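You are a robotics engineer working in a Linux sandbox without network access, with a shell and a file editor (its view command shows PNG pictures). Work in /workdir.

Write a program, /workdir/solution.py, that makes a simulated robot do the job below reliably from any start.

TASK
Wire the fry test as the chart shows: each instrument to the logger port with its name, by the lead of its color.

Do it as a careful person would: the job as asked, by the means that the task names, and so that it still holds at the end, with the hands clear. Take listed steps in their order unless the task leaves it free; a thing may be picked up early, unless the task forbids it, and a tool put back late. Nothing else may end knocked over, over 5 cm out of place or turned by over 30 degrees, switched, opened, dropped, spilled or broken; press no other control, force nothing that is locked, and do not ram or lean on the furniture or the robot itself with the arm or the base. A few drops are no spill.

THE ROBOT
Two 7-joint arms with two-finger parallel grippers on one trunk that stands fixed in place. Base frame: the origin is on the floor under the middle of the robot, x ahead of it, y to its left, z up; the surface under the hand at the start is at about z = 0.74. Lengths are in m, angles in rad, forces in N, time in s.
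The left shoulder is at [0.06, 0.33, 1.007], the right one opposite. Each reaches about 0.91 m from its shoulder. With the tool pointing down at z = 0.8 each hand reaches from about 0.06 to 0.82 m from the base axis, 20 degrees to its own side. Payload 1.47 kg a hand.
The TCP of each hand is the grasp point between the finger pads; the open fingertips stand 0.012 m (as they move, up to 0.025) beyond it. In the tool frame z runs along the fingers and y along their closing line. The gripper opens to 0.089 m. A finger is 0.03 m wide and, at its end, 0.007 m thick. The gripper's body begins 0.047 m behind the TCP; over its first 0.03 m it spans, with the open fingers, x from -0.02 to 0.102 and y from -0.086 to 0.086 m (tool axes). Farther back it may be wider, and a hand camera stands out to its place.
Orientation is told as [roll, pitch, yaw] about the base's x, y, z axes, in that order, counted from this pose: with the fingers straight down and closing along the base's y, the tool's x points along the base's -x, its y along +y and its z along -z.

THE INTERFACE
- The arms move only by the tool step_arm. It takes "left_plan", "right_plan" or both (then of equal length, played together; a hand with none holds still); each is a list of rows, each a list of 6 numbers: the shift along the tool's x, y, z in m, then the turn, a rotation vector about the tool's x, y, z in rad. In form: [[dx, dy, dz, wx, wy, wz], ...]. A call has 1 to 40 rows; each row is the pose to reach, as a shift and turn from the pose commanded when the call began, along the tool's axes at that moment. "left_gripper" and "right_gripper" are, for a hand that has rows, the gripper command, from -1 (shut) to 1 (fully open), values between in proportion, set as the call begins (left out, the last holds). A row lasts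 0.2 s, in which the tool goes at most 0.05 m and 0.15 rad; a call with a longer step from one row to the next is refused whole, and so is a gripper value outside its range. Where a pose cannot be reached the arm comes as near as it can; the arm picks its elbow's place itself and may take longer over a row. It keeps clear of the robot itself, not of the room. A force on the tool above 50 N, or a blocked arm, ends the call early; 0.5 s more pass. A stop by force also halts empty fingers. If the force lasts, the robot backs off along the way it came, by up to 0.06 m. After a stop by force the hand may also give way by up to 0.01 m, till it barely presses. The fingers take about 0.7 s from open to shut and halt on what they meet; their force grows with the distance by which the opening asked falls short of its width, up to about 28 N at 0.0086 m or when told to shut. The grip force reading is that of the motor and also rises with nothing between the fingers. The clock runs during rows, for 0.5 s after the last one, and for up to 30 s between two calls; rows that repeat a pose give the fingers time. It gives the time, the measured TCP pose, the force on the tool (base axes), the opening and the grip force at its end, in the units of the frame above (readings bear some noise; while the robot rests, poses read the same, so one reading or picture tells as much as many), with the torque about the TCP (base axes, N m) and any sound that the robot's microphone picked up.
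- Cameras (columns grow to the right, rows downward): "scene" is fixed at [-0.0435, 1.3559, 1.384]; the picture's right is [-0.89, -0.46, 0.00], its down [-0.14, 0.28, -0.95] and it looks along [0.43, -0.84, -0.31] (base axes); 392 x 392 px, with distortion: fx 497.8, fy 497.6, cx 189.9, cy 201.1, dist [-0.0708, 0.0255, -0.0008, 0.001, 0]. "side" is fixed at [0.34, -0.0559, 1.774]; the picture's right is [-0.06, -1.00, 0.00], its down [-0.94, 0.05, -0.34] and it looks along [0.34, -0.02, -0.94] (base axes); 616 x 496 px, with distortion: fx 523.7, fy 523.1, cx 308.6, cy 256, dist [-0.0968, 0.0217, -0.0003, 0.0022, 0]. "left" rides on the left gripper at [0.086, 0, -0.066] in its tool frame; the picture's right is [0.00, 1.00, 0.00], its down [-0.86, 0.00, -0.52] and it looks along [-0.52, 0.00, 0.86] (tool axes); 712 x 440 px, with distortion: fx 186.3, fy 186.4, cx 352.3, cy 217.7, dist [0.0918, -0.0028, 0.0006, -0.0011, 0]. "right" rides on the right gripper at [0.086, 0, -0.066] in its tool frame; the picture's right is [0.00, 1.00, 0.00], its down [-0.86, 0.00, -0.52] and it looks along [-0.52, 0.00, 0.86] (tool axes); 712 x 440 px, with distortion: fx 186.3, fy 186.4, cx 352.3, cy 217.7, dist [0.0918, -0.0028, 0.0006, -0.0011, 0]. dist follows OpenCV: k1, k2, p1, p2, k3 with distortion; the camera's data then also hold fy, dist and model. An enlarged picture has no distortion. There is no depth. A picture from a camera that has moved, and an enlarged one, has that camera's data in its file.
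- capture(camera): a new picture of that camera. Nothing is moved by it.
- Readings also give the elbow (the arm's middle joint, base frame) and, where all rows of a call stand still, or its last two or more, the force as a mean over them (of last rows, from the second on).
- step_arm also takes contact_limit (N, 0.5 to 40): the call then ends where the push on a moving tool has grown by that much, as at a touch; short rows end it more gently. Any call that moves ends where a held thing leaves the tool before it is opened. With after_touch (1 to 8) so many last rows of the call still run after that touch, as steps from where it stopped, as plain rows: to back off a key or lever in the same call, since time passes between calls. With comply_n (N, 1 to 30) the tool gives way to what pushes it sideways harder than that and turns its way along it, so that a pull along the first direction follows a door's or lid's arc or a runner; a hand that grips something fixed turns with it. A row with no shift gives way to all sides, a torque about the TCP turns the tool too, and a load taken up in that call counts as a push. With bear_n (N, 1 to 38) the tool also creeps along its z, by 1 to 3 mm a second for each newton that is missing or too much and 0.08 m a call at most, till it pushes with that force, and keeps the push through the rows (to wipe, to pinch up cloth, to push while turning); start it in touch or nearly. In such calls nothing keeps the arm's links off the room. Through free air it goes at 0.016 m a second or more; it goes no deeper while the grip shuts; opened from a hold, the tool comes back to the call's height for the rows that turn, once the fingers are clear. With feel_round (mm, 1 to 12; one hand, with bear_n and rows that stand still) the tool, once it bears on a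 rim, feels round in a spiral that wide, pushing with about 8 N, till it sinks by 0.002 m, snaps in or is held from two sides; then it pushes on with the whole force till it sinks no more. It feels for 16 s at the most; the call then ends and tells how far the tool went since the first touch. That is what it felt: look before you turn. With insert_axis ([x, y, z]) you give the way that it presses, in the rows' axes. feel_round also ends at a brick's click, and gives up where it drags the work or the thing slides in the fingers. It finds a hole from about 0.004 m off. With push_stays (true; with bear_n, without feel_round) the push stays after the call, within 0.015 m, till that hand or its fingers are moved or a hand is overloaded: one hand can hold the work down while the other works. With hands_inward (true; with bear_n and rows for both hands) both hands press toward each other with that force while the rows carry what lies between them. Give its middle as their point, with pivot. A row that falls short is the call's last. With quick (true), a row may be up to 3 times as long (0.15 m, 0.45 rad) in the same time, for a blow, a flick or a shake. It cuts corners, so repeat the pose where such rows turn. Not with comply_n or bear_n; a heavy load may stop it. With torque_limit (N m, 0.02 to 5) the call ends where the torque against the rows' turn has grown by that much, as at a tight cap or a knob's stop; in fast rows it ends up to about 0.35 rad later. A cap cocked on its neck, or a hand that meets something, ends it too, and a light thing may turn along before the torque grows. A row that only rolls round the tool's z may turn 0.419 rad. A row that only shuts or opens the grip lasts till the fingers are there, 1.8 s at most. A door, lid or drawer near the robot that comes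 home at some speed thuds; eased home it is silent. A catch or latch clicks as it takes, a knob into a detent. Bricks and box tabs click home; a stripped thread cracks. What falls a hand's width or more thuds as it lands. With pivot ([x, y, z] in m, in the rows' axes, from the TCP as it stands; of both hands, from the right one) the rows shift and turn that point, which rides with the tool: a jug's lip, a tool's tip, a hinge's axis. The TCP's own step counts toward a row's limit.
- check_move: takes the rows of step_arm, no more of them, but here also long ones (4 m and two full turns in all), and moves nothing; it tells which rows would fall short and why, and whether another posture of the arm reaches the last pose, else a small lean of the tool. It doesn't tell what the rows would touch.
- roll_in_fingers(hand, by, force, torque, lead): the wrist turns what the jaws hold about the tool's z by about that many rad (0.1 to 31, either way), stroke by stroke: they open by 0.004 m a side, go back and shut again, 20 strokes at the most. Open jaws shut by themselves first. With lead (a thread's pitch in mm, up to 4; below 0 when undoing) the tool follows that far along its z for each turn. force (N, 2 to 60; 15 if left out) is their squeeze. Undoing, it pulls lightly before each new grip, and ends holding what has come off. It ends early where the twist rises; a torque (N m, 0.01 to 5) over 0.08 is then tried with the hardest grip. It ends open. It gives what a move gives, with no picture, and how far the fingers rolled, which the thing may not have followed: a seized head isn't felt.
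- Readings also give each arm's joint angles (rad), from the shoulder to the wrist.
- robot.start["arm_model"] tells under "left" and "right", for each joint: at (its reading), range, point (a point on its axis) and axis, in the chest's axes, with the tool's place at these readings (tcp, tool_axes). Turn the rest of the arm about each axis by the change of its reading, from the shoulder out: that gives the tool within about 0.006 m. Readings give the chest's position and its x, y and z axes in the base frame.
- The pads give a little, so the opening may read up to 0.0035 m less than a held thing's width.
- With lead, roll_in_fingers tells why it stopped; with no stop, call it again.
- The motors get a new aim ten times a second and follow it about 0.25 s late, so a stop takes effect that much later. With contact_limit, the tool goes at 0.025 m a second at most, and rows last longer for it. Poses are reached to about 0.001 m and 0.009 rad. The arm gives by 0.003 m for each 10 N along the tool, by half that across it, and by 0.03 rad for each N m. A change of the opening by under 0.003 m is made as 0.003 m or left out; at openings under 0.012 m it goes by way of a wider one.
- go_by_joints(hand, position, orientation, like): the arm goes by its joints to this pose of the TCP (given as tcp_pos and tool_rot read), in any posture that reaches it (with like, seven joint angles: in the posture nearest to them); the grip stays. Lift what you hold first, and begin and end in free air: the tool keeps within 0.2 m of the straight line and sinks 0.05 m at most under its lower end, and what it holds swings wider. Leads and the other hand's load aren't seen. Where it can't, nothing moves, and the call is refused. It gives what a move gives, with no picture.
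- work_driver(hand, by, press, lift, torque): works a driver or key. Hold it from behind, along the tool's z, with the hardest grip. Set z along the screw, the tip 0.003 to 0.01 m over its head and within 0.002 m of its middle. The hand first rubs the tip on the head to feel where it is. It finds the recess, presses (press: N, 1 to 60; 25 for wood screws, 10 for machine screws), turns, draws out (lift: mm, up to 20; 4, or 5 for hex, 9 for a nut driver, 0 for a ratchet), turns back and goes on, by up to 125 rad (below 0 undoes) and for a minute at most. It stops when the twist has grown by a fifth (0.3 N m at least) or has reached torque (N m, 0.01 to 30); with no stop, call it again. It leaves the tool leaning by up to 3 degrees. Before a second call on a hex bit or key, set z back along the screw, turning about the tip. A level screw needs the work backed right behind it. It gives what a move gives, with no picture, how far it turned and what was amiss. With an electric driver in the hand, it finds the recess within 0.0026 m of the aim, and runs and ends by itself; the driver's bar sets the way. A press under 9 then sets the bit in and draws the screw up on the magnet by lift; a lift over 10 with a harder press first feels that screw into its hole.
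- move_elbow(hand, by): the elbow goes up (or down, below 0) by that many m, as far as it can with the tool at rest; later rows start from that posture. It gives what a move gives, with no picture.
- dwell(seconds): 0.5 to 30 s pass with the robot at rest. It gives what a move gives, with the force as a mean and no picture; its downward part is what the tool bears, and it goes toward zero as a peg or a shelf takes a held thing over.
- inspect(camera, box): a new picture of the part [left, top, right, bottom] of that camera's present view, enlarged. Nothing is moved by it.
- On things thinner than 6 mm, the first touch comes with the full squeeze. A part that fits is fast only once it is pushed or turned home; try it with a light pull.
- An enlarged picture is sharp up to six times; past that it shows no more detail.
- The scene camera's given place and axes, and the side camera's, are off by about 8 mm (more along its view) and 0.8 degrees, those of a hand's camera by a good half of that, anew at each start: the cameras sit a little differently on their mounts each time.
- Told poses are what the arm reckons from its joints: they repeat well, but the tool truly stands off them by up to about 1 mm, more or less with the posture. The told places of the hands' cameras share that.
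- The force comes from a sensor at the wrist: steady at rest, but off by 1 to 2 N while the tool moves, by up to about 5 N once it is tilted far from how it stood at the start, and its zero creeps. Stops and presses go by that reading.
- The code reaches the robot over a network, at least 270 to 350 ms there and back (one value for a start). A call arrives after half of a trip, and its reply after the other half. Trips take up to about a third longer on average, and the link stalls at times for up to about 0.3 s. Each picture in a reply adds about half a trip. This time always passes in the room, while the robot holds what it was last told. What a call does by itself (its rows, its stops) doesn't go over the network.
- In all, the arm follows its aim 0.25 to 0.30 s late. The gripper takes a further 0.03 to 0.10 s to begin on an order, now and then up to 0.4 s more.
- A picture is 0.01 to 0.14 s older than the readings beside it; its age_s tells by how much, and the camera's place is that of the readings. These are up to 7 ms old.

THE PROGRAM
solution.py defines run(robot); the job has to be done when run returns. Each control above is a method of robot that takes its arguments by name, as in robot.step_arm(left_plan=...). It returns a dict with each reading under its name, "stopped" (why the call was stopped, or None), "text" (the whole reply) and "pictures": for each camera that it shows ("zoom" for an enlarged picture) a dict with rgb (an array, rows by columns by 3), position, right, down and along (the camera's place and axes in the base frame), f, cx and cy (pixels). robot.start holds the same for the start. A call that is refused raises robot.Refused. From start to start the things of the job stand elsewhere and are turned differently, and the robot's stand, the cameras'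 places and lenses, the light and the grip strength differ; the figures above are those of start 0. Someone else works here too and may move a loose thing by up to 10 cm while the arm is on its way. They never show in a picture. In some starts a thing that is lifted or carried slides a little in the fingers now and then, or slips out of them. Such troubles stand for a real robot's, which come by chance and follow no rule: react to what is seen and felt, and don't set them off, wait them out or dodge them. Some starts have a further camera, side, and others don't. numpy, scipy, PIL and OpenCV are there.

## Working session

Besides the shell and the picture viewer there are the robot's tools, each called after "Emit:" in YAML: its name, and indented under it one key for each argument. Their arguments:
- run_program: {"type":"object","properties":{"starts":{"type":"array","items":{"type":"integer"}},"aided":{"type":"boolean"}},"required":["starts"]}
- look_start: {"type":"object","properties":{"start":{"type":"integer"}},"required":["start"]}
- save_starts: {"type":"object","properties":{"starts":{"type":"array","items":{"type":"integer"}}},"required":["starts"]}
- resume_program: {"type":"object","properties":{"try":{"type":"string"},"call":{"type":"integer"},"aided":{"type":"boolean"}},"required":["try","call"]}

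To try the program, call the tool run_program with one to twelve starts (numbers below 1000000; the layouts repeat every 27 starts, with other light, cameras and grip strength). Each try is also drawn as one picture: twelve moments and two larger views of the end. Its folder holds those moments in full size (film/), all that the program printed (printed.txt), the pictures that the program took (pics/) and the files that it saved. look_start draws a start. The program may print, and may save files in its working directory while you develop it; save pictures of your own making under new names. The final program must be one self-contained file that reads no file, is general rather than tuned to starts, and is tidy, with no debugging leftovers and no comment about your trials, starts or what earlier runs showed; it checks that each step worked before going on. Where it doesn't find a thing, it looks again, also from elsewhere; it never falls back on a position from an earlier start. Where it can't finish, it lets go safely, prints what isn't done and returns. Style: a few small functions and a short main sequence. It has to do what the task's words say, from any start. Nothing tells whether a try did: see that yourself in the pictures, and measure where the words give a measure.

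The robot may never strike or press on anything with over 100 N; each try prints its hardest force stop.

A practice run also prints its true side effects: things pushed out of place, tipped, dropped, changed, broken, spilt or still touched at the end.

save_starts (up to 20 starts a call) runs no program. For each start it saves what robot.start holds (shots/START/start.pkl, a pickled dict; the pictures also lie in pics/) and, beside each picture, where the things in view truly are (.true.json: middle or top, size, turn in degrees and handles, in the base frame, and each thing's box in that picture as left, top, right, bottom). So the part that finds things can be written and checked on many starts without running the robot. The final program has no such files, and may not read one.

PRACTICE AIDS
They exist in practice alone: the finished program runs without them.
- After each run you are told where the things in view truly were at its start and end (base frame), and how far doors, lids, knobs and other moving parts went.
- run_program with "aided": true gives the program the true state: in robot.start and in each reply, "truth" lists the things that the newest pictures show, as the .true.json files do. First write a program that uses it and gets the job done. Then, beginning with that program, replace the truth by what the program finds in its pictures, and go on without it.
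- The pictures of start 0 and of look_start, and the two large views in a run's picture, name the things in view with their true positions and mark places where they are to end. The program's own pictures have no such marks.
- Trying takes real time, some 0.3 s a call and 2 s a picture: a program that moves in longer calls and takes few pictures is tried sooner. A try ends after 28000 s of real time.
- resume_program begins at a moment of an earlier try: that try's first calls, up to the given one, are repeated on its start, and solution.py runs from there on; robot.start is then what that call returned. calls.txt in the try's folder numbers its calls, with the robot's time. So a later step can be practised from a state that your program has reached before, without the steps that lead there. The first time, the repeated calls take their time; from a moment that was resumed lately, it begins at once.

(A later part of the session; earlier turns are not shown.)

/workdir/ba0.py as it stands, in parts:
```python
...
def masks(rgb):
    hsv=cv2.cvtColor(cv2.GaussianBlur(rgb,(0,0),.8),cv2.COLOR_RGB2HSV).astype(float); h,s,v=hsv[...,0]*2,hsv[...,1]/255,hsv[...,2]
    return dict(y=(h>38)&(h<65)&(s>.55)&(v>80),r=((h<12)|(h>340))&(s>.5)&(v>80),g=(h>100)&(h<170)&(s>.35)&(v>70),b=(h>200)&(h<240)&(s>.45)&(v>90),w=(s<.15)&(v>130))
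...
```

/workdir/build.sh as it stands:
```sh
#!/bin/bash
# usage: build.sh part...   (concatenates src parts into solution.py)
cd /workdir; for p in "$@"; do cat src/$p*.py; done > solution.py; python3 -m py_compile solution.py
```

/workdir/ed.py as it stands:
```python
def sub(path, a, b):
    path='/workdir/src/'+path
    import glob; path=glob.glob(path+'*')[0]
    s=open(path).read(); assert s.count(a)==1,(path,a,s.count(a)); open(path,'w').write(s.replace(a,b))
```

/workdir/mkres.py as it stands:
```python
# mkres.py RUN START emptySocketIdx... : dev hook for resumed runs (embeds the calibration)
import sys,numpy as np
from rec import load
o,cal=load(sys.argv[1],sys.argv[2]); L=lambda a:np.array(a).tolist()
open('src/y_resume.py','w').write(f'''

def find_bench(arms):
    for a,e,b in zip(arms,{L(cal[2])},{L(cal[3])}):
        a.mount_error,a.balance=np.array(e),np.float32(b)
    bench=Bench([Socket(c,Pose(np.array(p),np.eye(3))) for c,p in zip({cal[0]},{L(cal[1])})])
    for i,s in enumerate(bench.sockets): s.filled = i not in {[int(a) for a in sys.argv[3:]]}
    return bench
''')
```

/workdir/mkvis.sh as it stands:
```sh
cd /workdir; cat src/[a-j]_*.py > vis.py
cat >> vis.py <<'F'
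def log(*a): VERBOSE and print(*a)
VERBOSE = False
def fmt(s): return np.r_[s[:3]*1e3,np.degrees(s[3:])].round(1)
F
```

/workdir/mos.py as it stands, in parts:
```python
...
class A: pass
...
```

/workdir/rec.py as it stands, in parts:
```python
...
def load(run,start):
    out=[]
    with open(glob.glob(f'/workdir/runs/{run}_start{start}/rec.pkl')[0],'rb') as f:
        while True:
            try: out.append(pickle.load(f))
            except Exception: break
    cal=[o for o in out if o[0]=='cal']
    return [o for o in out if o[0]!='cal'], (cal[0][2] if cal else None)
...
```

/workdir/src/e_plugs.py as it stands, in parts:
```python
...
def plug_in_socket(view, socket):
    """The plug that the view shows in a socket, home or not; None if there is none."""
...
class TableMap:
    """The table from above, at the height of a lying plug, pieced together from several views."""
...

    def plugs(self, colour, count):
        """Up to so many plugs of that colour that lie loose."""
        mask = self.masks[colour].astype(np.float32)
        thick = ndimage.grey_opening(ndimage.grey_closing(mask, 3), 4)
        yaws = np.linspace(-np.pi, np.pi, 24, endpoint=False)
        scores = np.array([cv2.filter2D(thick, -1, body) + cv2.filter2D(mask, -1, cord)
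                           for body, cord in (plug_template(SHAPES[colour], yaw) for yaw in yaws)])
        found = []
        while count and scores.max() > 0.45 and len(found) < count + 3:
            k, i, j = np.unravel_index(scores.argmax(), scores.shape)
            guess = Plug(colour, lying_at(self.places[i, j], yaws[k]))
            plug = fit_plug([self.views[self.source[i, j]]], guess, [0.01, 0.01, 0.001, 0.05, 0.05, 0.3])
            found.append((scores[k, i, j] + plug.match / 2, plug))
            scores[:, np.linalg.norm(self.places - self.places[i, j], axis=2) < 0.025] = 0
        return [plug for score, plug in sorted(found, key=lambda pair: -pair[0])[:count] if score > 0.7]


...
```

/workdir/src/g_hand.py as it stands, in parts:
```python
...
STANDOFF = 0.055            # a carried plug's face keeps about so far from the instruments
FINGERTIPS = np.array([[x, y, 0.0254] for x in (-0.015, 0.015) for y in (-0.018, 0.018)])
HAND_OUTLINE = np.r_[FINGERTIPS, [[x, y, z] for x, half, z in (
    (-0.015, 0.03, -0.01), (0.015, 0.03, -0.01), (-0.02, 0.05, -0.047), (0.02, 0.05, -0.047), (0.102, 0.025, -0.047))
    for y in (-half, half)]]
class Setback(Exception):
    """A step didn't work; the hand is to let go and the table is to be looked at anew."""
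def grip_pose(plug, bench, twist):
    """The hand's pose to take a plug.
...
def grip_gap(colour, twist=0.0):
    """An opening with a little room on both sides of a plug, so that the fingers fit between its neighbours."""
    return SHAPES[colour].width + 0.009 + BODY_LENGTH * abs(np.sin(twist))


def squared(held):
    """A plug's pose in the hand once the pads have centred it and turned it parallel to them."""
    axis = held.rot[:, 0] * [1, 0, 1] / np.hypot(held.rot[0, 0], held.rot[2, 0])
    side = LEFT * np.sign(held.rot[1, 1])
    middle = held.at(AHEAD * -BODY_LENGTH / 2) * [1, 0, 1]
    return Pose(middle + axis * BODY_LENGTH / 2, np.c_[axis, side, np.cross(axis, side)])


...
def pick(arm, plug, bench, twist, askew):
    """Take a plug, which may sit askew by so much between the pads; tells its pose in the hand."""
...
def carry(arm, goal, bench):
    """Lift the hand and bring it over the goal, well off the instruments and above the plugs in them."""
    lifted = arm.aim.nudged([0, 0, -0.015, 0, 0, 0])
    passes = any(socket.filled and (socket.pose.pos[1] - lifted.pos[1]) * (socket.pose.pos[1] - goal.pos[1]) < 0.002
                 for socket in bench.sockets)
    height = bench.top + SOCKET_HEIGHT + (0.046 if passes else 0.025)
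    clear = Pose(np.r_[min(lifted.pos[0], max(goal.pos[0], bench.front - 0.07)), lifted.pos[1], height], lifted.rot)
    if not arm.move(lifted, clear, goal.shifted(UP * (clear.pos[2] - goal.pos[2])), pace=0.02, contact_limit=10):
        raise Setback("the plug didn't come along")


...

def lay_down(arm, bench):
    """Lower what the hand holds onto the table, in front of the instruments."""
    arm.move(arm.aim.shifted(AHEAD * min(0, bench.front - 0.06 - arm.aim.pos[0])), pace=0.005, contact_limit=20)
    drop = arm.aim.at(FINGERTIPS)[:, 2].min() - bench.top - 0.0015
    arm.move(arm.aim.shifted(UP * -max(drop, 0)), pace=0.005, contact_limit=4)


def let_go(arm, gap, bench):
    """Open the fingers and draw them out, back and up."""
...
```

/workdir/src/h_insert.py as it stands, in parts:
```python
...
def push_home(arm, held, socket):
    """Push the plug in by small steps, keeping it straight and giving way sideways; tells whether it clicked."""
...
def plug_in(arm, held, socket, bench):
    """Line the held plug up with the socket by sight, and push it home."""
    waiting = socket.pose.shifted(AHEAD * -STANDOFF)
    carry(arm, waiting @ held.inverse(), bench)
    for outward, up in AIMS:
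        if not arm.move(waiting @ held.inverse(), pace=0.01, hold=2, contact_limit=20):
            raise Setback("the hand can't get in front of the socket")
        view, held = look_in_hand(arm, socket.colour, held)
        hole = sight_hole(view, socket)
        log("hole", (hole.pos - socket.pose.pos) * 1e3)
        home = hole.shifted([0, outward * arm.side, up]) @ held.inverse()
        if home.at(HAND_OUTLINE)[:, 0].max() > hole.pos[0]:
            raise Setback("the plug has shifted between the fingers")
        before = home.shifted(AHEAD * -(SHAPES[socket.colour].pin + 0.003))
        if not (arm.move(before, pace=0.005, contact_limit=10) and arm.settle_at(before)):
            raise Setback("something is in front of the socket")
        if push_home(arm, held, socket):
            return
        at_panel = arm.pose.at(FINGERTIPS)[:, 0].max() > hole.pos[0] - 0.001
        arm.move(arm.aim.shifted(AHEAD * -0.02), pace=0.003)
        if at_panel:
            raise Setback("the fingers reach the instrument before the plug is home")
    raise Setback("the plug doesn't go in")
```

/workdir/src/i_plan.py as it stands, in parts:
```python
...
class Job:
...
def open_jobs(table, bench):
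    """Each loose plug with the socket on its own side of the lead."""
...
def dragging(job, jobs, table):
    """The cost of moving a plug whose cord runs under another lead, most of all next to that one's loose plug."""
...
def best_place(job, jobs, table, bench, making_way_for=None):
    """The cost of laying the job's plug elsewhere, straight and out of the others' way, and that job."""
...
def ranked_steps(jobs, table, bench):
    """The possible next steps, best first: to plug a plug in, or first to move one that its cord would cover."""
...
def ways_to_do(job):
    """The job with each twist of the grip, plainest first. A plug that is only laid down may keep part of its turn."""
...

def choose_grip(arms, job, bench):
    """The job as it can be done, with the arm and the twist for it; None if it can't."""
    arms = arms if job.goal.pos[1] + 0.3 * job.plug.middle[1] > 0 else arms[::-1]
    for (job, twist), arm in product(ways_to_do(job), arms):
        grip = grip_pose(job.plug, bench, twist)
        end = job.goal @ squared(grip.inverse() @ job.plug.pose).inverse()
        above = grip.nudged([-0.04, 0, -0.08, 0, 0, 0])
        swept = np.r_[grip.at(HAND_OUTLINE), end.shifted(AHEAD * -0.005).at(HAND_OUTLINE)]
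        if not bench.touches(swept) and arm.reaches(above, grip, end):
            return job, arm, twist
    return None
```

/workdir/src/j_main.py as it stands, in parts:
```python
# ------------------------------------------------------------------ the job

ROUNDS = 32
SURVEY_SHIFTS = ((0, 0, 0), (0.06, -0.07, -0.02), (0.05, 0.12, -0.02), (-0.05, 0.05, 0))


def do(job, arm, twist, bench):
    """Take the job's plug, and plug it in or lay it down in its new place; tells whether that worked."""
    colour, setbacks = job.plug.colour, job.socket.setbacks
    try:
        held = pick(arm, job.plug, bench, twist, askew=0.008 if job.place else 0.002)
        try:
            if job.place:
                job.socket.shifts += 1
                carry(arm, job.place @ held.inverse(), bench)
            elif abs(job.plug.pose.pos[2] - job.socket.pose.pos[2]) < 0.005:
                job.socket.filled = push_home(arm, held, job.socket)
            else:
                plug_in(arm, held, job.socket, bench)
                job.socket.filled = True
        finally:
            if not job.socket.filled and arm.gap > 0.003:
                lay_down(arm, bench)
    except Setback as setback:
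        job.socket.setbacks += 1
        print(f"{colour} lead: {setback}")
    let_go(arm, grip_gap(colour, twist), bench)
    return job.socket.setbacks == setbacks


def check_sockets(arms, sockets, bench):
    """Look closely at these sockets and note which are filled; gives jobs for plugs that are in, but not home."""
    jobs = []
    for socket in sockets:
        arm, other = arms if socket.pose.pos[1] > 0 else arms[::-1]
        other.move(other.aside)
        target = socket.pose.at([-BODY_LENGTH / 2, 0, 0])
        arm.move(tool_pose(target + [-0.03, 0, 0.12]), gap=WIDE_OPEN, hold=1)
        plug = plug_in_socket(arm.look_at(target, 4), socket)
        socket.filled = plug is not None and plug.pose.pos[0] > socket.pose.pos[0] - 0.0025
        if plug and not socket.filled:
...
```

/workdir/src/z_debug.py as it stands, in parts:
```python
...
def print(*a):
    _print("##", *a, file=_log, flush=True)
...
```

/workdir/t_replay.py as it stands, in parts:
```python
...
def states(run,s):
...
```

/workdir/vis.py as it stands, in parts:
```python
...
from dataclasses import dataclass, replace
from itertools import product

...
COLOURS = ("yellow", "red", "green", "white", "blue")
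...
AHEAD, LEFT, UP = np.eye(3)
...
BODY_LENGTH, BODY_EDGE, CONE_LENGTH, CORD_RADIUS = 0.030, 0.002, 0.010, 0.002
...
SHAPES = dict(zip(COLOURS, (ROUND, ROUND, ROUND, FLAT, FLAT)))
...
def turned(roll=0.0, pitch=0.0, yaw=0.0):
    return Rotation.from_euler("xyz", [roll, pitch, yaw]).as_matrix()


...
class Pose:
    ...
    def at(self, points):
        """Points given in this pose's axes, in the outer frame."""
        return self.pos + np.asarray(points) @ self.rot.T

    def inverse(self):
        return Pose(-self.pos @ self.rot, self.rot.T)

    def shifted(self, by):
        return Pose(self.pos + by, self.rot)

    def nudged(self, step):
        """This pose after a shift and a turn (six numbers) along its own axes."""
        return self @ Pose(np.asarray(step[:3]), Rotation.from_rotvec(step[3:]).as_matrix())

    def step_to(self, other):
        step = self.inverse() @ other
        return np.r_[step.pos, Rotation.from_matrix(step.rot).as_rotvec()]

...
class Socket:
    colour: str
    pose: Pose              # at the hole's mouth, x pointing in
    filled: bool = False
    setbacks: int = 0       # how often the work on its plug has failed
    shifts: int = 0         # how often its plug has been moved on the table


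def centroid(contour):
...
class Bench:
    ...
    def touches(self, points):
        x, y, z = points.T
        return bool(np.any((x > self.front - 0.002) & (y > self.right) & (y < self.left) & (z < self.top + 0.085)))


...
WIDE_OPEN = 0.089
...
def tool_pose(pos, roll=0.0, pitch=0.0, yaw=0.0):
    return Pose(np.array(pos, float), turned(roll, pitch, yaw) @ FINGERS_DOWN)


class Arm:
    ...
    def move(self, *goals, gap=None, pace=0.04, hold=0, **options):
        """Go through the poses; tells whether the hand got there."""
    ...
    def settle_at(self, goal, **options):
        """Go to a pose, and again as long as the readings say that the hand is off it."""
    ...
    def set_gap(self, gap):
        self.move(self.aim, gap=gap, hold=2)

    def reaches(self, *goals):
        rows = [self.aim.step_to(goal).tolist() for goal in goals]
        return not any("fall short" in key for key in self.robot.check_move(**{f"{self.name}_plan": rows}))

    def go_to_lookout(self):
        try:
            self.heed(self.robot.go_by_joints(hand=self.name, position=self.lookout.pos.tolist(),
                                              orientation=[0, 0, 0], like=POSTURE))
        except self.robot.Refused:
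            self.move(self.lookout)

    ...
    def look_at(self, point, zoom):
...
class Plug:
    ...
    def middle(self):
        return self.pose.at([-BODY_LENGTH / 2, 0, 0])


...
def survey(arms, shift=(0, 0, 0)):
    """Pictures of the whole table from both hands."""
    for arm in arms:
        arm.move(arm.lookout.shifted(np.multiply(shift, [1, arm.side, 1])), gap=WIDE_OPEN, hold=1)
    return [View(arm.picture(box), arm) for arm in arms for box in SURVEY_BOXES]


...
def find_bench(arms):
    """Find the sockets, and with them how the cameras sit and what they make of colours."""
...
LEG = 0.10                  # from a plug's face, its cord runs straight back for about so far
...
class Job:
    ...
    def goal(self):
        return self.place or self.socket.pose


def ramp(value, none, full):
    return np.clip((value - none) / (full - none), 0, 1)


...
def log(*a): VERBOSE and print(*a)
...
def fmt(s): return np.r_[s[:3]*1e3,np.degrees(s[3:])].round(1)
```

View /workdir/v/a.png

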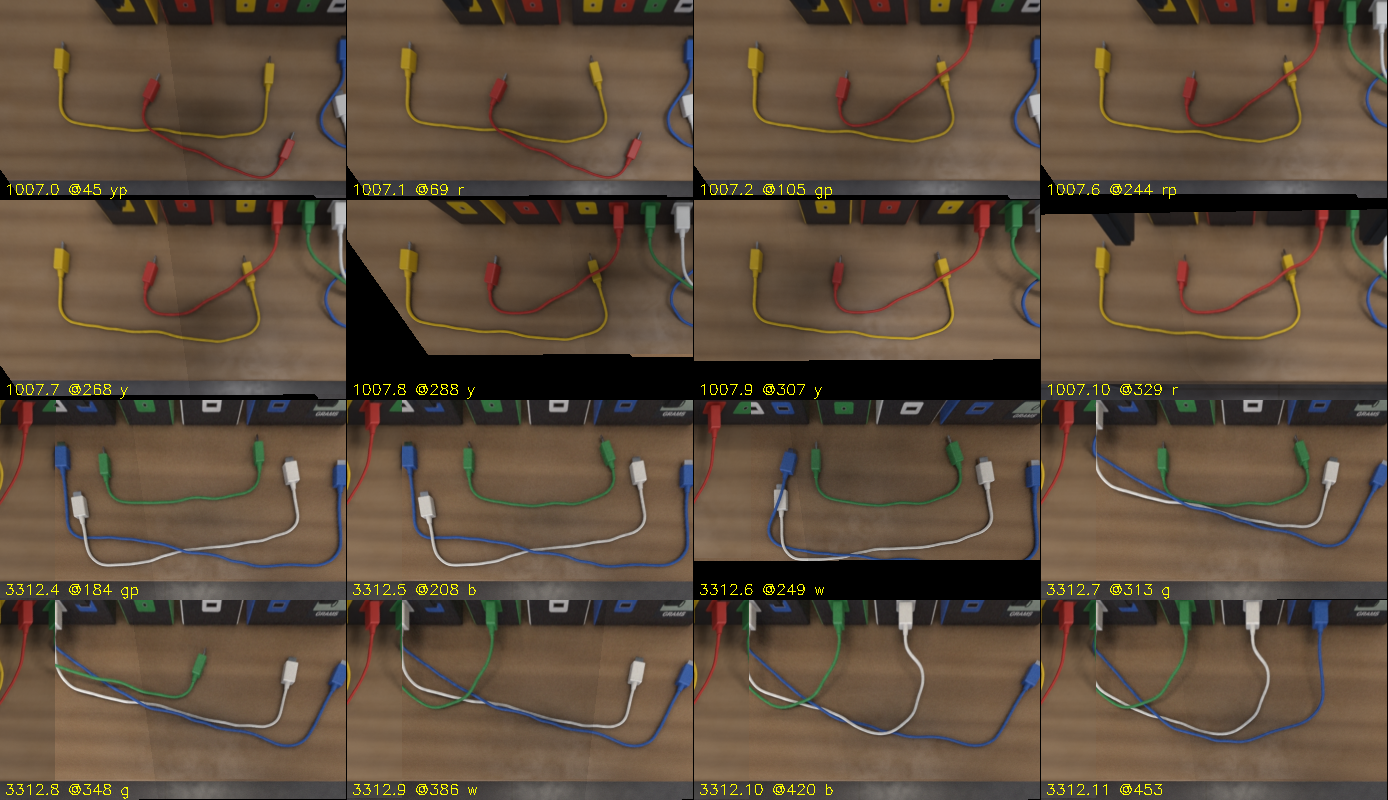

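```bash
cd /workdir && cat > t_cov.py <<'E'
import vis,sys,pickle,glob,os
from vis import *
from t_replay import states
F='/tmp/cov.pkl'
if not os.path.exists(F):
    C=[]
    for r in ('010','011','014','015'):
        for d in sorted(glob.glob(f'runs/{r}_start*')):
            s=d.split('start')[1]; S=[pickle.loads(x) for x in states(r,s)]
            for (k,table,jobs,bench,d),(_,t2,j2,_,_) in zip(S,S[1:]):
                if not d or not d[0][-1] or d[0][2]: continue
                _,c,park,y,gy,ok=d[0]
                j=min((j for j in jobs if j.plug.colour==c),key=lambda j:abs(j.plug.middle[1]-y))
                new=t2.places[t2.masks[c]]; old=table.places[table.masks[c]]
                for o in jobs:
                    if o.plug.colour==c: continue
                    m=o.plug.middle; D=lambda P:np.linalg.norm((P-m)[:,:2],axis=1).min()
                    if D(new)<.1: C.append((f'{r} {s}.{k} {c[0]}>{o.plug.colour[0]}',j,m,D(old),D(new),old))
    pickle.dump(C,open(F,'wb'))
C=pickle.load(open(F,'rb'))
def dist(way,m): return np.linalg.norm((way-m)[:,:2],axis=1).min()
def m0(job,goal,m):
    stretch = np.linalg.norm(goal.pos - job.far_end.pos) - np.linalg.norm(job.plug.pose.pos - job.far_end.pos)
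    bends = goal.at(np.outer([LEG, LEG * (1 - 0.5 * ramp(stretch, 0, 0.1))], -AHEAD))
    return dist(np.r_[np.linspace(goal.pos, bends[0], 20), np.linspace(bends, job.far_end.at([-LEG, 0, 0]), 50).reshape(-1, 3)],m)
def mk(full,slack,leg=LEG,lim=0.0):
    def f(job,goal,m):
        far=job.far_end.at([-LEG,0,0])
        stretch = np.linalg.norm(goal.pos - far) - np.linalg.norm(job.plug.pose.pos - far)
        bends = goal.at(np.outer([leg, leg * (1 - 0.5 * ramp(stretch, 0, full))], -AHEAD))
        way=np.r_[np.linspace(goal.pos, bends[0], 20), np.linspace(bends, far, 50).reshape(-1, 3)]
        if slack and stretch<lim: way=np.r_[way,np.linspace(goal.at([-.05,0,0]),job.plug.pose.at([-slack,0,0]),30)]
        return dist(way,m)
    return f
M=dict(old=m0,a=mk(.1,0),b=mk(.1,.1),c=mk(.1,.13),d=mk(.1,.1,lim=.02),e=mk(.07,.1),f=mk(.1,0,.12),g=mk(.1,.1,lim=-.02))
P={n:np.array([f(j,j.goal,m) for _,j,m,*_ in C]) for n,f in M.items()}; A=np.array([c[4] for c in C])
print(len(C))
for n,p in P.items(): print(n,'miss',np.sum((A<.018)&(p>.029)),'of',np.sum(A<.018),'false',np.sum((A>.03)&(p<.029)),'of',np.sum(A>.03))
for i,c in enumerate(C):
    if A[i]<.018: print(c[0],round(c[3]*1e3),round(A[i]*1e3),[round(p[i]*1e3) for p in P.values()])
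E
python3 t_cov.py
```

```text
556
old miss 23 of 26 false 5 of 405
a miss 21 of 26 false 8 of 405
b miss 16 of 26 false 16 of 405
c miss 16 of 26 false 16 of 405
d miss 16 of 26 false 16 of 405
e miss 16 of 26 false 39 of 405
f miss 17 of 26 false 11 of 405
g miss 19 of 26 false 15 of 405
010 10.5 g>w 36 9 [8, 8, 8, 8, 8, 8, 16, 8]
010 10.7 w>g 70 16 [38, 35, 35, 35, 35, 31, 43, 35]
010 10.7 w>b 17 17 [76, 76, 76, 76, 76, 76, 75, 76]
010 11.8 w>b 76 18 [162, 162, 75, 62, 75, 75, 153, 75]
010 12.2 b>w 32 14 [34, 34, 25, 27, 25, 25, 34, 34]
010 12.3 g>w 70 17 [7, 7, 7, 7, 7, 7, 15, 7]
010 12.13 y>r 9 17 [34, 34, 34, 34, 34, 34, 29, 34]
010 18.3 b>w 19 7 [35, 35, 16, 7, 16, 16, 24, 16]
010 8.6 w>b 66 16 [38, 38, 38, 38, 38, 38, 38, 38]
010 9.2 b>w 28 2 [40, 40, 40, 30, 40, 40, 23, 40]
011 0.1 r>y 67 10 [47, 43, 43, 43, 43, 43, 46, 43]
011 12.9 y>r 18 18 [6, 6, 6, 6, 6, 6, 1, 6]
011 18.3 b>w 19 7 [35, 35, 16, 6, 16, 16, 24, 16]
011 7.5 w>b 17 17 [66, 66, 66, 66, 66, 66, 53, 66]
011 7.6 b>g 143 14 [38, 38, 38, 38, 38, 38, 38, 38]
011 7.10 w>b 18 18 [197, 197, 90, 104, 90, 90, 196, 90]
014 0.1 r>y 66 10 [47, 43, 43, 43, 43, 43, 47, 43]
014 19.1 w>b 17 17 [73, 73, 73, 73, 73, 73, 57, 73]
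014 19.8 w>y 18 18 [378, 378, 378, 378, 378, 378, 378, 378]
014 21.4 w>b 19 18 [39, 39, 39, 39, 39, 39, 37, 39]
014 22.8 w>y 18 18 [391, 391, 391, 391, 391, 391, 391, 391]
015 1007.1 r>y 113 1 [35, 20, 20, 20, 20, 14, 33, 20]
015 1007.3 b>w 17 7 [33, 33, 2, 7, 2, 2, 24, 33]
015 250001.1 r>y 113 1 [35, 19, 19, 19, 19, 13, 33, 19]
015 250001.3 b>w 17 9 [32, 32, 2, 7, 2, 2, 23, 32]
015 999331.5 b>g 139 17 [37, 37, 37, 37, 37, 37, 37, 37]
```

```bash
cd /workdir && python3 - <<'E'
from ed import sub
# --- covering
sub('i_','''    A lead that is stretched on the way may cut its corner.
    """
    stretch = np.linalg.norm(goal.pos - job.far_end.pos) - np.linalg.norm(job.plug.pose.pos - job.far_end.pos)
    bends = goal.at(np.outer([LEG, LEG * (1 - 0.5 * ramp(stretch, 0, 0.1))], -AHEAD))
    way = np.r_[np.linspace(goal.pos, bends[0], 20), np.linspace(bends, job.far_end.at([-LEG, 0, 0]), 50).reshape(-1, 3)]
''','''    A lead that is stretched on the way may cut its corner; one that is slackened may keep its old one.
    """
    far_bend, old_bend = job.far_end.at(AHEAD * -LEG), job.plug.pose.at(AHEAD * -LEG)
    stretch = np.linalg.norm(goal.pos - far_bend) - np.linalg.norm(job.plug.pose.pos - far_bend)
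    bends = goal.at(np.outer([LEG, LEG * (1 - 0.5 * ramp(stretch, 0, 0.1))], -AHEAD))
    way = np.r_[np.linspace(goal.pos, bends[0], 20), np.linspace(bends, far_bend, 50).reshape(-1, 3)]
    if stretch < 0:
        way = np.r_[way, np.linspace(goal.at(AHEAD * -LEG / 2), old_bend, 30)]
''')
# --- buried
sub('e_','''    def crossing(self, plug):''','''    def buries(self, plug):
        """Whether another lead lies on that plug's body."""
        along, across, _ = abs(plug.pose.inverse().at(self.others(plug.colour)) + AHEAD * BODY_LENGTH / 2).T
        return np.sum((along < BODY_LENGTH / 2) & (across < SHAPES[plug.colour].width / 2 - 0.001)) > 3

    def cord_holds(self, colour, end):
        """Places where a lead's cord lies straight and by itself, nearest to that end first; x points to the end."""
        own, others = self.places[self.masks[colour]], self.others(colour)
        holds = []
        for place in sorted(own, key=lambda place: np.linalg.norm(place - end)):
            near = own[np.linalg.norm(own - place, axis=1) < 0.016]
            middle = near.mean(axis=0)
            spreads, axes = np.linalg.eigh((near - middle).T @ (near - middle) / len(near))
            straight = spreads[1] < 0.002 ** 2 and spreads[2] > 0.008 ** 2
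            apart = all(np.linalg.norm(middle - taken) > 0.025 for taken in [end] + [hold.pos for hold in holds])
            if straight and apart and np.all(np.linalg.norm(others - middle, axis=1) > 0.018):
                along = axes[:, 2] * np.sign(axes[:, 2] @ (end - middle))
                holds.append(Pose(middle, turned(yaw=np.arctan2(along[1], along[0]))))
        return holds

    def crossing(self, plug):''')
sub('i_','''    """What speaks against moving this plug now: other leads at it or on its cord, and earlier failures."""''',
'''    """What speaks against moving this plug now: other leads at it, on it or on its cord, and earlier failures."""''')
sub('i_','''    return 4 * crowded + dragging''','''    return 4 * crowded + 30 * table.buries(job.plug) + dragging''')
E
sh mkvis.sh; rm -f /tmp/x; timeout 570 python3 t_replay.py 014 015
```

```text
014 0: 0:w(-0.08>-0.07)=>gp(-0.12>-0.15)
014 14: 0:w(0.01>0.03)=>y(0.12>0.15)
014 15: 
014 17: 2:bp(0.01>0.02)=>gp(-0.08>-0.10)
014 19: 0:gp(-0.08>-0.11)=>y(0.05>0.10)
014 20: 0:w(0.00>0.03)=>gp(-0.04>-0.05)
014 21: 
014 22: 
014 23: 0:bp(-0.10>-0.08)=>gp(-0.18>-0.20)
014 24: 1:w(-0.08>-0.07)=>rp(0.11>0.12)
014 25: 2:b(0.03>-0.06)=>bp(0.03>0.06)
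014 26: 
015 1007: 1:r(0.14>0.16)=>gp(0.01>-0.00) 4:w(0.06>0.08)=>g(-0.00>0.12) 6:rp(0.35>0.33)=>g(-0.11>-0.04) 7:y(0.20>0.20)=>g(-0.11>-0.04) 8:y(0.20>0.20)=>g(-0.11>-0.04) 9:y(0.20>0.20)=>g(-0.11>-0.04) 14:wp(-0.25>-0.26)=>w(-0.25>-0.14) 15:b(-0.37>-0.23)=>w(-0.26>-0.14)
015 123456: 0:gp(-0.08>-0.12)=>gp(-0.08>-0.10) 1:bp(0.00>0.02)=>rp(0.09>0.14)
015 2045: 0:w(0.00>0.03)=>gp(-0.05>-0.05)
015 250001: 1:r(0.14>0.16)=>gp(0.01>-0.00) 4:w(0.06>0.08)=>g(-0.01>0.12) 6:rp(0.35>0.31)=>g(-0.11>-0.05) 7:y(0.20>0.20)=>g(-0.11>-0.05) 8:y(0.20>0.20)=>g(-0.11>-0.05) 9:y(0.20>0.20)=>g(-0.11>-0.05) 11:y(0.20>0.20)=>r(0.37>0.28) 13:yp(0.20>0.20)=>y(0.20>0.20) 16:wp(-0.25>-0.26)=>w(-0.25>-0.14) 17:b(-0.36>-0.23)=>w(-0.26>-0.14)
015 3312: 6:w(-0.05>-0.02)=>b(-0.06>-0.06)
015 387654: 
015 48211: 
015 512345: 
015 59023: 
015 700003: 
015 77777: 2:bp(0.01>0.01)=>gp(-0.08>-0.10)
015 999331: 1:w(0.05>0.08)=>rp(0.21>0.24)
```

```bash
cd /workdir && python3 - <<'E'
from ed import sub
import re
# ---------------- table map
s=open('src/e_plugs.py').read()
a=s.index('    def buries(self'); b=s.index('    def plugs(self')
s=s[:a]+'''    def lead_on(self, plug):
        """The colour of another lead that lies on the plug's body; None if none does."""
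        along, across, _ = np.moveaxis(abs(plug.pose.inverse().at(self.places) + AHEAD * BODY_LENGTH / 2), 2, 0)
        body = (along < BODY_LENGTH / 2) & (across < SHAPES[plug.colour].width / 2 - 0.001)
        return next((colour for colour, mask in self.masks.items() if colour != plug.colour and np.sum(mask & body) > 3), None)

    def crossing(self, plug):
        """Where a plug or its cord lies under another lead, and that lead's colour (None if they don't)."""
        if self.lead_on(plug):
            return plug.middle, self.lead_on(plug)
        parts, _ = ndimage.label(self.masks[plug.colour], np.ones((3, 3)))
        distance = np.linalg.norm(self.places - plug.middle, axis=2)
        own = (parts == parts.flat[np.where(parts > 0, distance, np.inf).argmin()])
        end = self.places.reshape(-1, 3)[np.where(own, distance, 0).argmax()]
        there = np.linalg.norm(self.places - end, axis=2) < 0.007
        over = (colour for colour, mask in self.masks.items() if colour != plug.colour and np.any(mask & there))
        return end, next(over, None)

    def cord_end(self, colour, start):
        """Follow a lead from that place, across short gaps, to where it goes out of sight."""
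        cord = ndimage.binary_dilation(self.masks[colour], iterations=5)
        distance = np.where(cord, np.linalg.norm(self.places - start, axis=2), np.inf)
        reached = newest = distance == distance.min()
        while np.any(ahead := ndimage.binary_dilation(reached) & cord & ~reached):
            reached, newest = reached | ahead, ahead
        return self.places[newest][0]

    def cord_holds(self, colour, end):
        """Poses where a lead's cord lies straight and by itself, nearest to that end first; x points away from it."""
        own, others = self.places[self.masks[colour]], self.others(colour)
        holds = []
        for place in sorted(own, key=lambda place: np.linalg.norm(place - end)):
            near = own[np.linalg.norm(own - place, axis=1) < 0.016]
            middle = near.mean(axis=0)
            spreads, axes = np.linalg.eigh((near - middle).T @ (near - middle) / len(near))
            straight = spreads[1] < 0.002 ** 2 and spreads[2] > 0.008 ** 2
            apart = all(np.linalg.norm(middle - taken) > 0.025 for taken in [end] + [hold.pos for hold in holds])
            if straight and apart and np.all(np.linalg.norm(others - middle, axis=1) > 0.018):
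                along = axes[:, 2] * np.sign(axes[:, 2] @ (middle - end))
                holds.append(Pose(middle, turned(yaw=np.arctan2(along[1], along[0]))))
        return holds

'''+s[b:]
open('src/e_plugs.py','w').write(s)
sub('i_','''    return 4 * crowded + 30 * table.buries(job.plug) + dragging(job, jobs, table) + 3 * job.socket.setbacks''',
'''    return 4 * crowded + dragging(job, jobs, table) + (20 if table.lead_on(job.plug) else 3) * job.socket.setbacks''')
sub('c_','''    shifts: int = 0         # how often its plug has been moved on the table
''','''    shifts: int = 0         # how often its plug has been moved on the table
    tugs: int = 0           # how often its plug has been drawn along by the cord
''')
sub('a_','from itertools import product','from functools import partial\nfrom itertools import chain, product')
# ---------------- hand
sub('g_','''    """Lift the hand and bring it over the goal, well off the instruments and above the plugs in them."""''',
'''    """Lift the hand and bring it over the goal, off the instruments and above the plugs in them; tells if it got there."""''')
sub('g_','''    if not arm.move(lifted, clear, goal.shifted(UP * (clear.pos[2] - goal.pos[2])), pace=0.02, contact_limit=10):
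        raise Setback("the plug didn't come along")
''','''    return arm.move(lifted, clear, goal.shifted(UP * (clear.pos[2] - goal.pos[2])), pace=0.02, contact_limit=10)
''')
sub('g_','''def lay_down(arm, bench):
    """Lower what the hand holds onto the table, in front of the instruments."""
    arm.move(arm.aim.shifted(AHEAD * min(0, bench.front - 0.06 - arm.aim.pos[0])), pace=0.005, contact_limit=20)
    drop = arm.aim.at(FINGERTIPS)[:, 2].min() - bench.top - 0.0015
    arm.move(arm.aim.shifted(UP * -max(drop, 0)), pace=0.005, contact_limit=4)
''','''def lay_down(arm, place, bench):
    """Carry the plug till the hand is over that place, and lower it onto the table; tells if it got there."""
    arrived = carry(arm, place, bench)
    drop = arm.aim.at(FINGERTIPS)[:, 2].min() - bench.top - 0.0015
    arm.move(arm.aim.shifted(UP * -max(drop, 0)), pace=0.005, contact_limit=4)
    return arrived
''')
open('src/g_hand.py','a').write('''def tug(arm, socket, pinch, goal, bench):
    """Pinch a cord and draw it along the table, to bring its plug into the open; tells whether it had the cord."""
    socket.tugs += 1
    arm.move(pinch.shifted(UP * 0.10), gap=PINCH_GAP)
    arm.settle_at(pinch.shifted(UP * 0.05))
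    arm.move(pinch, pace=0.005, hold=1, contact_limit=5)
    arm.set_gap(0)
    caught = abs(arm.gap - 2 * CORD_RADIUS) < 0.003
    log("pinched", arm.gap, fmt(pinch.step_to(arm.pose)))
    if caught:
        arm.move(arm.aim.shifted(UP * 0.003), goal.shifted(UP * 0.003), pace=0.005, contact_limit=10)
    let_go(arm, PINCH_GAP, bench)
    return caught


''')
sub('g_','''FINGERTIPS = np.array([[x, y, 0.0254]''','''PINCH_GAP = 0.024           # the opening with which the fingers come down round a cord
FINGERTIPS = np.array([[x, y, 0.0254]''')
# ---------------- insert
sub('h_','''    waiting = socket.pose.shifted(AHEAD * -STANDOFF)
    carry(arm, waiting @ held.inverse(), bench)
''','''    waiting = socket.pose.shifted(AHEAD * -STANDOFF)
    if not carry(arm, waiting @ held.inverse(), bench):
        raise Setback("the plug didn't come along")
''')
open('src/h_insert.py','a').write('''def seat(arm, held, socket, bench):
    """Get the held plug home in the socket; if that fails, put it back on the table."""
    def off_instruments(pose):
        return pose.shifted(AHEAD * min(0, bench.front - 0.06 - pose.pos[0]))

    taken_at = arm.aim
    try:
        if np.linalg.norm((arm.pose @ held).pos - socket.pose.pos) > SHAPES[socket.colour].pin + 0.002:
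            plug_in(arm, held, socket, bench)
        elif not push_home(arm, held, socket):
            raise Setback("the plug doesn't go further in")
    except Setback:
        if arm.gap > 0.003:
            arm.move(off_instruments(arm.aim), pace=0.005, contact_limit=20)
            lay_down(arm, off_instruments(taken_at), bench)
        raise
    socket.filled = True


''')
# ---------------- plan
s=open('src/i_plan.py').read()
a=s.index('def choose_grip(')
s=s[:a]
open('src/i_plan.py','w').write(s)
open('src/j_main.py','w').write('''# ------------------------------------------------------------------ the job

ROUNDS = 36
SURVEY_SHIFTS = ((0, 0, 0), (0.06, -0.07, -0.02), (0.05, 0.12, -0.02), (-0.05, 0.05, 0))


def move_plug(arm, job, twist, bench):
    """Take the job's plug, and plug it in or lay it down in its new place; tells whether that worked."""
    log("DO", job.plug.colour, job.plug.middle, "park" if job.place else "plug", job.goal.pos, twist, arm.name)
    setbacks = job.socket.setbacks
    try:
        held = pick(arm, job.plug, bench, twist, askew=0.008 if job.place else 0.002)
        if job.place:
            job.socket.shifts += 1
            if not lay_down(arm, job.place @ held.inverse(), bench):
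                raise Setback("the plug didn't come along")
        else:
            seat(arm, held, job.socket, bench)
    except Setback as setback:
        job.socket.setbacks += 1
        print(f"{job.plug.colour} lead: {setback}")
    let_go(arm, grip_gap(job.plug.colour, twist), bench)
    return job.socket.setbacks == setbacks


def plan_move(arms, job, bench):
    """The arm and the action that do the job; None if it can't be done."""
    arms = arms if job.goal.pos[1] + 0.3 * job.plug.middle[1] > 0 else arms[::-1]
    for (job, twist), arm in product(ways_to_do(job), arms):
        grip = grip_pose(job.plug, bench, twist)
        end = job.goal @ squared(grip.inverse() @ job.plug.pose).inverse()
        above = grip.nudged([-0.04, 0, -0.08, 0, 0, 0])
        swept = np.r_[grip.at(HAND_OUTLINE), end.shifted(AHEAD * -0.005).at(HAND_OUTLINE)]
        if not bench.touches(swept) and arm.reaches(above, grip, end):
            return arm, partial(move_plug, arm, job, twist, bench)
    return None


def plan_tug(arms, socket, jobs, table, bench):
    """The arm and the action that draw a socket's plug, covered or out of sight, along by its cord; None if none can."""
    ends = {other: other.pose.pos for other in bench.sockets if other.colour == socket.colour and other is not socket}
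    ends.update({job.socket: job.plug.middle for job in jobs if job.plug.colour == socket.colour})
    end = ends[socket] if socket in ends else table.cord_end(socket.colour, next(iter(ends.values()), socket.pose.pos))
    holds = [hold for hold in table.cord_holds(socket.colour, end) if hold.pos[0] < bench.front - 0.07]
    for hold in holds[socket.tugs % 2:] + holds[:1]:
        pinch = tool_pose(hold.pos, yaw=np.arctan(np.tan(hold.yaw)))
        pinch = pinch.shifted(UP * (bench.top + 0.0008 - pinch.at(FINGERTIPS)[0, 2]))
        x, y, _ = hold.at(AHEAD * 0.07)
        goal = Pose(np.array([np.clip(x, table.edge + 0.02, bench.front - 0.07), y, pinch.pos[2]]), pinch.rot)
        for arm in arms if y > 0 else arms[::-1]:
            if not bench.touches(np.r_[pinch.at(HAND_OUTLINE), goal.at(HAND_OUTLINE)]) and arm.reaches(pinch, goal):
                log("TUG?", socket.colour, end, hold.pos, hold.yaw, goal.pos, arm.name)
                return arm, partial(tug, arm, socket, pinch, goal, bench)
    return None


def table_steps(arms, jobs, table, bench):
    """Plans for the loose plugs, best first. After failures a plug is drawn free, or laid in a fresh place."""
    for job in ranked_steps(jobs, table, bench):
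        socket = job.socket
        if socket.setbacks >= (1 if table.lead_on(job.plug) else 4) * (socket.tugs + 1):
            yield plan_tug(arms, socket, jobs, table, bench)
        options = [job] if job.place else [job, best_place(job, jobs, table, bench)[1]]
        for option in options[::-1] if socket.setbacks >= 2 * (socket.shifts + 1) else options:
            yield plan_move(arms, option, bench)


def socket_steps(arms, sockets, bench):
    """Look closely at these sockets and note which are filled; gives plans for plugs that are in, but not home."""
    for socket in sockets:
        arm, other = arms if socket.pose.pos[1] > 0 else arms[::-1]
        other.move(other.aside)
        target = socket.pose.at([-BODY_LENGTH / 2, 0, 0])
        arm.move(tool_pose(target + [-0.03, 0, 0.12]), gap=WIDE_OPEN, hold=1)
        plug = plug_in_socket(arm.look_at(target, 4), socket)
        socket.filled = plug is not None and plug.pose.pos[0] > socket.pose.pos[0] - 0.0025
        if plug and not socket.filled:
            yield plan_move(arms, Job(plug, socket, socket.pose), bench)


def next_steps(arms, bench, failures):
    """Look, and give plans for the empty sockets in the order of preference; None stands for one that won't do."""
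    empty = [socket for socket in bench.sockets if not socket.filled]
    if not empty:
        yield from socket_steps(arms, bench.sockets, bench)
        return
    for arm in arms:
        arm.go_to_lookout()
    table = TableMap(survey(arms, SURVEY_SHIFTS[failures % len(SURVEY_SHIFTS)]), bench)
    jobs = open_jobs(table, bench)
    log("loose", [(j.plug.colour[0], *j.plug.middle[:2].round(3).tolist(), round(np.degrees(j.plug.pose.yaw))) for j in jobs])
    yield from table_steps(arms, jobs, table, bench)
    yield from socket_steps(arms, empty, bench)
    for socket in empty if failures else ():
        if not socket.filled:
            yield plan_tug(arms, socket, jobs, table, bench)


def wire(arms, bench):
    """Work till a close look at every socket shows its plug home, or the rounds are used up."""
    failures = 0
    for _ in range(ROUNDS):
        checking = all(socket.filled for socket in bench.sockets)
        arm, action = next(filter(None, next_steps(arms, bench, failures)), (None, None))
        if checking and all(socket.filled for socket in bench.sockets):
            return
        if action:
            other = arms[arm is arms[0]]
            other.move(other.aside)
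        failures = 0 if action and action() else failures + 1


def run(robot):
    arms = [Arm(robot, "left", 1), Arm(robot, "right", -1)]
    bench = find_bench(arms)
    if bench:
        wire(arms, bench)
    for arm in arms:
        arm.move(arm.lookout, gap=WIDE_OPEN)
    for colour in COLOURS:
        seated = sum(socket.filled for socket in bench.sockets if socket.colour == colour) if bench else 0
        if seated < 2:
            print(f"Not done: {2 - seated} of the {colour} lead's two plugs not plugged in.")
''')
sub('a_','from itertools import chain, product','from itertools import product')
E
sh mkvis.sh; timeout 500 python3 t_replay.py 015 | grep -E "1007|3312|250001"; tail -c 200 src/i_plan.py | cat -A | tail -4; grep -n -E "^(44[6-9]|45[0-4]) " runs/015_start3312/log.txt | cut -c1-150
```

```text
015 1007: 1:r(0.14>0.16)=>gp(0.01>-0.00) 6:rp(0.35>0.33)=>g(-0.11>-0.04) 8:y(0.20>0.20)=>g(-0.11>-0.04) 9:y(0.20>0.20)=>g(-0.11>-0.04) 14:wp(-0.25>-0.26)=>w(-0.25>-0.14) 15:b(-0.37>-0.23)=>w(-0.26>-0.14)
015 250001: 1:r(0.14>0.16)=>gp(0.01>-0.00) 6:rp(0.35>0.31)=>g(-0.11>-0.05) 8:y(0.20>0.20)=>g(-0.11>-0.05) 9:y(0.20>0.20)=>g(-0.11>-0.05) 11:y(0.20>0.20)=>r(0.37>0.28) 13:yp(0.20>0.20)=>y(0.20>0.20) 16:wp(-0.25>-0.26)=>w(-0.25>-0.14) 17:b(-0.36>-0.23)=>w(-0.26>-0.14)
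015 3312: 6:w(-0.05>-0.02)=>b(-0.06>-0.06)
    return [(replace(job, place=lying_at(middle, kept * yaw)), -np.sign(yaw) * twist)$
            for kept in (0, 0.3, 0.6) for twist in (0, 0.12, 0.24, 0.6, np.pi)]$
$
$
645:446 812.2 step_arm right_plan=3 right_gripper=-0.39 [0.6927, -0.3255, 0.8032] [0.0, -0.244, 0.0] [-0.5, -0.5, -0.7] 0.0268 
646:447 813.9 step_arm right_plan=4 [0.681, -0.3249, 0.8465] [0.0, -0.244, 0.0] [-0.5, -0.7, -0.8] 0.0268 
647:448 815.1 step_arm right_plan=2 [0.6816, -0.3259, 0.9012] [0.0, -0.244, 0.0] [0.0, -0.4, -0.5] 0.0268 
648:449 818.7 go_by_joints hand=left position=[0.56, 0.22, 0.97] orientation=[0, 0, 0] [0.5601, 0.2205, 0.9699] [-0.002, 0.004, 0.002] [0.2, 0.4, -0.1
649:450 820.5 go_by_joints hand=right position=[0.56, -0.22, 0.97] orientation=[0, 0, 0] [0.5601, -0.2194, 0.9707] [-0.002, 0.0, 0.0] [0.1, -0.5, -0.2
650:451 821.8 step_arm left_plan=2 left_gripper=1.0 [0.5601, 0.2188, 0.9699] [0.006, -0.002, 0.002] [0.1, 0.5, -0.3] 0.0887 
651:452 823.5 step_arm right_plan=2 right_gripper=1.0 [0.5596, -0.2204, 0.9691] [-0.002, 0.002, 0.0] [-0.5, -0.4, -0.6] 0.0884 
652:453 None inspect camera=left {'2.41 times; it has an f, cx and cy of its own': ''}
653:454 None inspect camera=left {'2.41 times; it has an f, cx and cy of its own': ''}
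```

```bash
cd /workdir && python3 mkres.py 015 3312 3 && ./build.sh a_ b_ c_ d_ e_ f_ g_ h_ i_ j_ y_ z_ && echo built
```

```text
built
```

Emit:
resume_program:
  try: "015_start3312"
  call: 448

```text
start 3312: the program ran to its end; ended at 2033 s after 716 calls; force stops 0; side effects: none; picture: runs/018_start3312/film.png
truly, at the start (base frame, m): yellow lead middle [0.579, 0.208, 0.743]; yellow plug middle [0.675, 0.36, 0.746], turned -88.0 degrees; yellow plug middle [0.657, 0.05, 0.746], turned -93.0 degrees; red lead middle [0.569, 0.167, 0.744]; red plug middle [0.664, 0.238, 0.746], turned -120.0 degrees; red plug middle [0.575, 0.046, 0.746], turned -112.0 degrees; green lead middle [0.609, -0.196, 0.743]; green plug middle [0.654, -0.078, 0.746], turned -85.0 degrees; green plug middle [0.672, -0.307, 0.746], turned -85.0 degrees; white lead middle [0.537, -0.211, 0.743]; white plug middle [0.59, -0.04, 0.746], turned -80.0 degrees; white plug middle [0.642, -0.356, 0.745], turned -80.0 degrees; blue lead middle [0.542, -0.229, 0.743]; blue plug middle [0.664, -0.013, 0.745], turned -88.0 degrees; blue plug middle [0.637, -0.43, 0.745], turned -90.0 degrees
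truly, at the end (base frame, m): yellow lead middle [0.589, 0.183, 0.757]; yellow plug middle [0.703, 0.27, 0.776], turned -90.0 degrees; yellow plug middle [0.703, 0.104, 0.776], turned -90.0 degrees; red lead middle [0.621, 0.121, 0.764]; red plug middle [0.703, 0.185, 0.776], turned -91.0 degrees; red plug middle [0.703, 0.062, 0.776], turned -89.0 degrees; green lead middle [0.628, -0.06, 0.756]; green plug middle [0.703, 0.02, 0.776], turned -91.0 degrees; green plug middle [0.703, -0.145, 0.776], turned -90.0 degrees; white lead middle [0.576, -0.122, 0.75]; white plug middle [0.655, -0.021, 0.746], turned -112.0 degrees; white plug middle [0.7, -0.235, 0.776], turned -89.0 degrees; blue lead middle [0.558, -0.08, 0.752]; blue plug middle [0.656, -0.062, 0.757], turned -110.0 degrees; blue plug middle [0.699, -0.066, 0.775], turned -85.0 degrees
```

```bash
cd /workdir && grep -E "^(--|##)" runs/018_start3312/log.txt | grep -v -E "^-- (push|look|slid|in hand|hole|down)" | cut -c1-170 | head -60
```

```text
-- loose [('b', 0.637, -0.429, -19)]
-- steps [(7.2, 'b', -0.06, '')]
-- DO blue [ 0.637  -0.4292  0.7467] plug [ 0.7148 -0.0643  0.7769] 0.0 right
-- seat blue [-4.7  0.1 -0.2  0.5  0.2  0.3] 0.22
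-- seat white [-0.   0.2  0.5 -0.6 -0.5  1.2] 0.89
-- seat green [ 0.5  0.2 -0.4 -0.5  0.3  0.1] 0.76
-- seat blue [ 0.7  0.3 -0.1 -0.2  0.2 -0.2] 0.78
-- seat white [-4.6 -0.1 -0.1 -0.5  0.1 -0.5] 0.2
-- seat green [ 0.4  0.5 -0.  -0.1 -0.4 -0.5] 1.0
-- seat red [ 0.4  0.3  0.   0.1 -0.9  1.1] 0.91
-- seat yellow [ 0.7  0.4 -0.6  0.1 -0.8  0.8] 0.92
-- seat red [ 0.5  0.3 -0.2 -0.   0.  -0.7] 0.94
-- seat yellow [ 1.   0.5 -0.7 -0.8 -0.1  0.1] 0.94
-- loose [('w', 0.674, -0.009, -27), ('b', 0.698, -0.038, -64)]
-- steps [(11.6, 'w', -0.02, ''), (29.6, 'b', -0.32, '')]
-- DO white [ 0.6742 -0.0095  0.7474] plug [ 0.715  -0.0225  0.7765] 0.0 right
## white lead: something is in the fingers' way
-- loose [('w', 0.674, -0.01, -29), ('b', 0.702, -0.045, -69)]
-- steps [(13.2, 'b', -0.32, ''), (22.4, 'w', -0.02, ''), (27.2, 'b', -0.32, 'park')]
-- DO white [ 0.6736 -0.0096  0.7467] plug [ 0.715  -0.0225  0.7765] 0.0 right
## white lead: something is in the fingers' way
-- loose [('w', 0.673, -0.009, -29), ('b', 0.696, -0.041, -50)]
-- steps [(13.2, 'b', -0.32, ''), (48.3, 'w', -0.02, ''), (61.8, 'b', -0.32, 'park')]
-- DO blue [ 0.696  -0.0408  0.747 ] park [ 0.655  -0.0336  0.7463] 0.6 right
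## blue lead: something is in the fingers' way
-- loose [('w', 0.673, -0.009, 150), ('b', 0.696, -0.041, -48)]
-- steps [(16.3, 'b', -0.32, ''), (46.1, 'w', -0.02, '')]
-- DO blue [ 0.6955 -0.0412  0.7469] park [ 0.655  -0.0296  0.7463] 0.6 right
## blue lead: something is in the fingers' way
-- loose [('w', 0.673, -0.009, -29), ('b', 0.695, -0.041, -48)]
-- steps [(35.6, 'b', -0.32, ''), (54.7, 'w', -0.02, ''), (74.6, 'b', -0.32, 'park')]
-- DO blue [ 0.6954 -0.0408  0.7476] park [ 0.655  -0.0292  0.7463] 0.6 right
## blue lead: something is in the fingers' way
-- loose [('w', 0.673, -0.01, -30), ('b', 0.694, -0.046, -23)]
-- steps [(16.9, 'w', -0.02, ''), (22.2, 'b', -0.32, ''), (28.6, 'b', -0.32, 'park')]
-- DO white [ 0.6731 -0.0096  0.747 ] park [ 0.655  -0.0232  0.7463] 0.0 right
## white lead: something is in the fingers' way
-- loose [('w', 0.673, -0.009, -33), ('b', 0.696, -0.041, -49)]
-- steps [(22.2, 'b', -0.32, ''), (67.5, 'w', -0.02, ''), (89.9, 'b', -0.32, 'park')]
-- DO blue [ 0.6956 -0.0406  0.7472] park [ 0.655  -0.0283  0.7463] 0.6 right
## blue lead: something is in the fingers' way
-- loose [('w', 0.673, -0.009, -31), ('b', 0.696, -0.041, -48)]
-- steps [(17.7, 'w', -0.02, ''), (25.2, 'b', -0.32, ''), (40.2, 'b', -0.32, 'park')]
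-- DO white [ 0.673  -0.0091  0.7467] park [ 0.655  -0.0276  0.7463] 0.0 right
## white lead: something is in the fingers' way
-- loose [('w', 0.673, -0.009, -30), ('b', 0.696, -0.041, -50)]
-- steps [(41.6, 'b', -0.32, ''), (95.7, 'w', -0.02, ''), (121.9, 'b', -0.32, 'park')]
-- TUG? blue [ 0.6958 -0.0414  0.7473] [ 0.6315 -0.0871  0.7468] -2.2219148915778195 [ 0.5891 -0.1428  0.767 ] right
-- pinched 0.0023 [ 0.4 -0.2 -0.1 -0.2 -0.1  0.1]
-- loose [('w', 0.673, -0.009, -33), ('b', 0.696, -0.042, -50)]
-- steps [(20.6, 'w', -0.02, ''), (25.3, 'b', -0.32, ''), (45.3, 'b', -0.32, 'park')]
-- TUG? white [ 0.6729 -0.009   0.7464] [ 0.5579 -0.0177  0.7468] -1.996381592936422 [ 0.529  -0.0814  0.767 ] right
-- pinched 0.0 [-1.2  1.1 -0.9  0.2 -0.1 -0.2]
-- loose [('w', 0.672, -0.009, -36), ('b', 0.695, -0.04, -52)]
-- steps [(41.6, 'b', -0.32, ''), (94.0, 'w', -0.02, ''), (125.6, 'b', -0.32, 'park')]
-- DO blue [ 0.6953 -0.0405  0.7472] park [ 0.655  -0.0315  0.7463] 0.6 right
## blue lead: something is in the fingers' way
-- loose [('w', 0.672, -0.009, -36), ('b', 0.695, -0.048, 17)]
-- steps [(23.3, 'w', -0.02, ''), (28.2, 'b', -0.32, ''), (39.7, 'b', -0.32, 'park')]
-- DO white [ 0.6722 -0.0092  0.7466] park [ 0.655  -0.0221  0.7463] 0.0 right
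```

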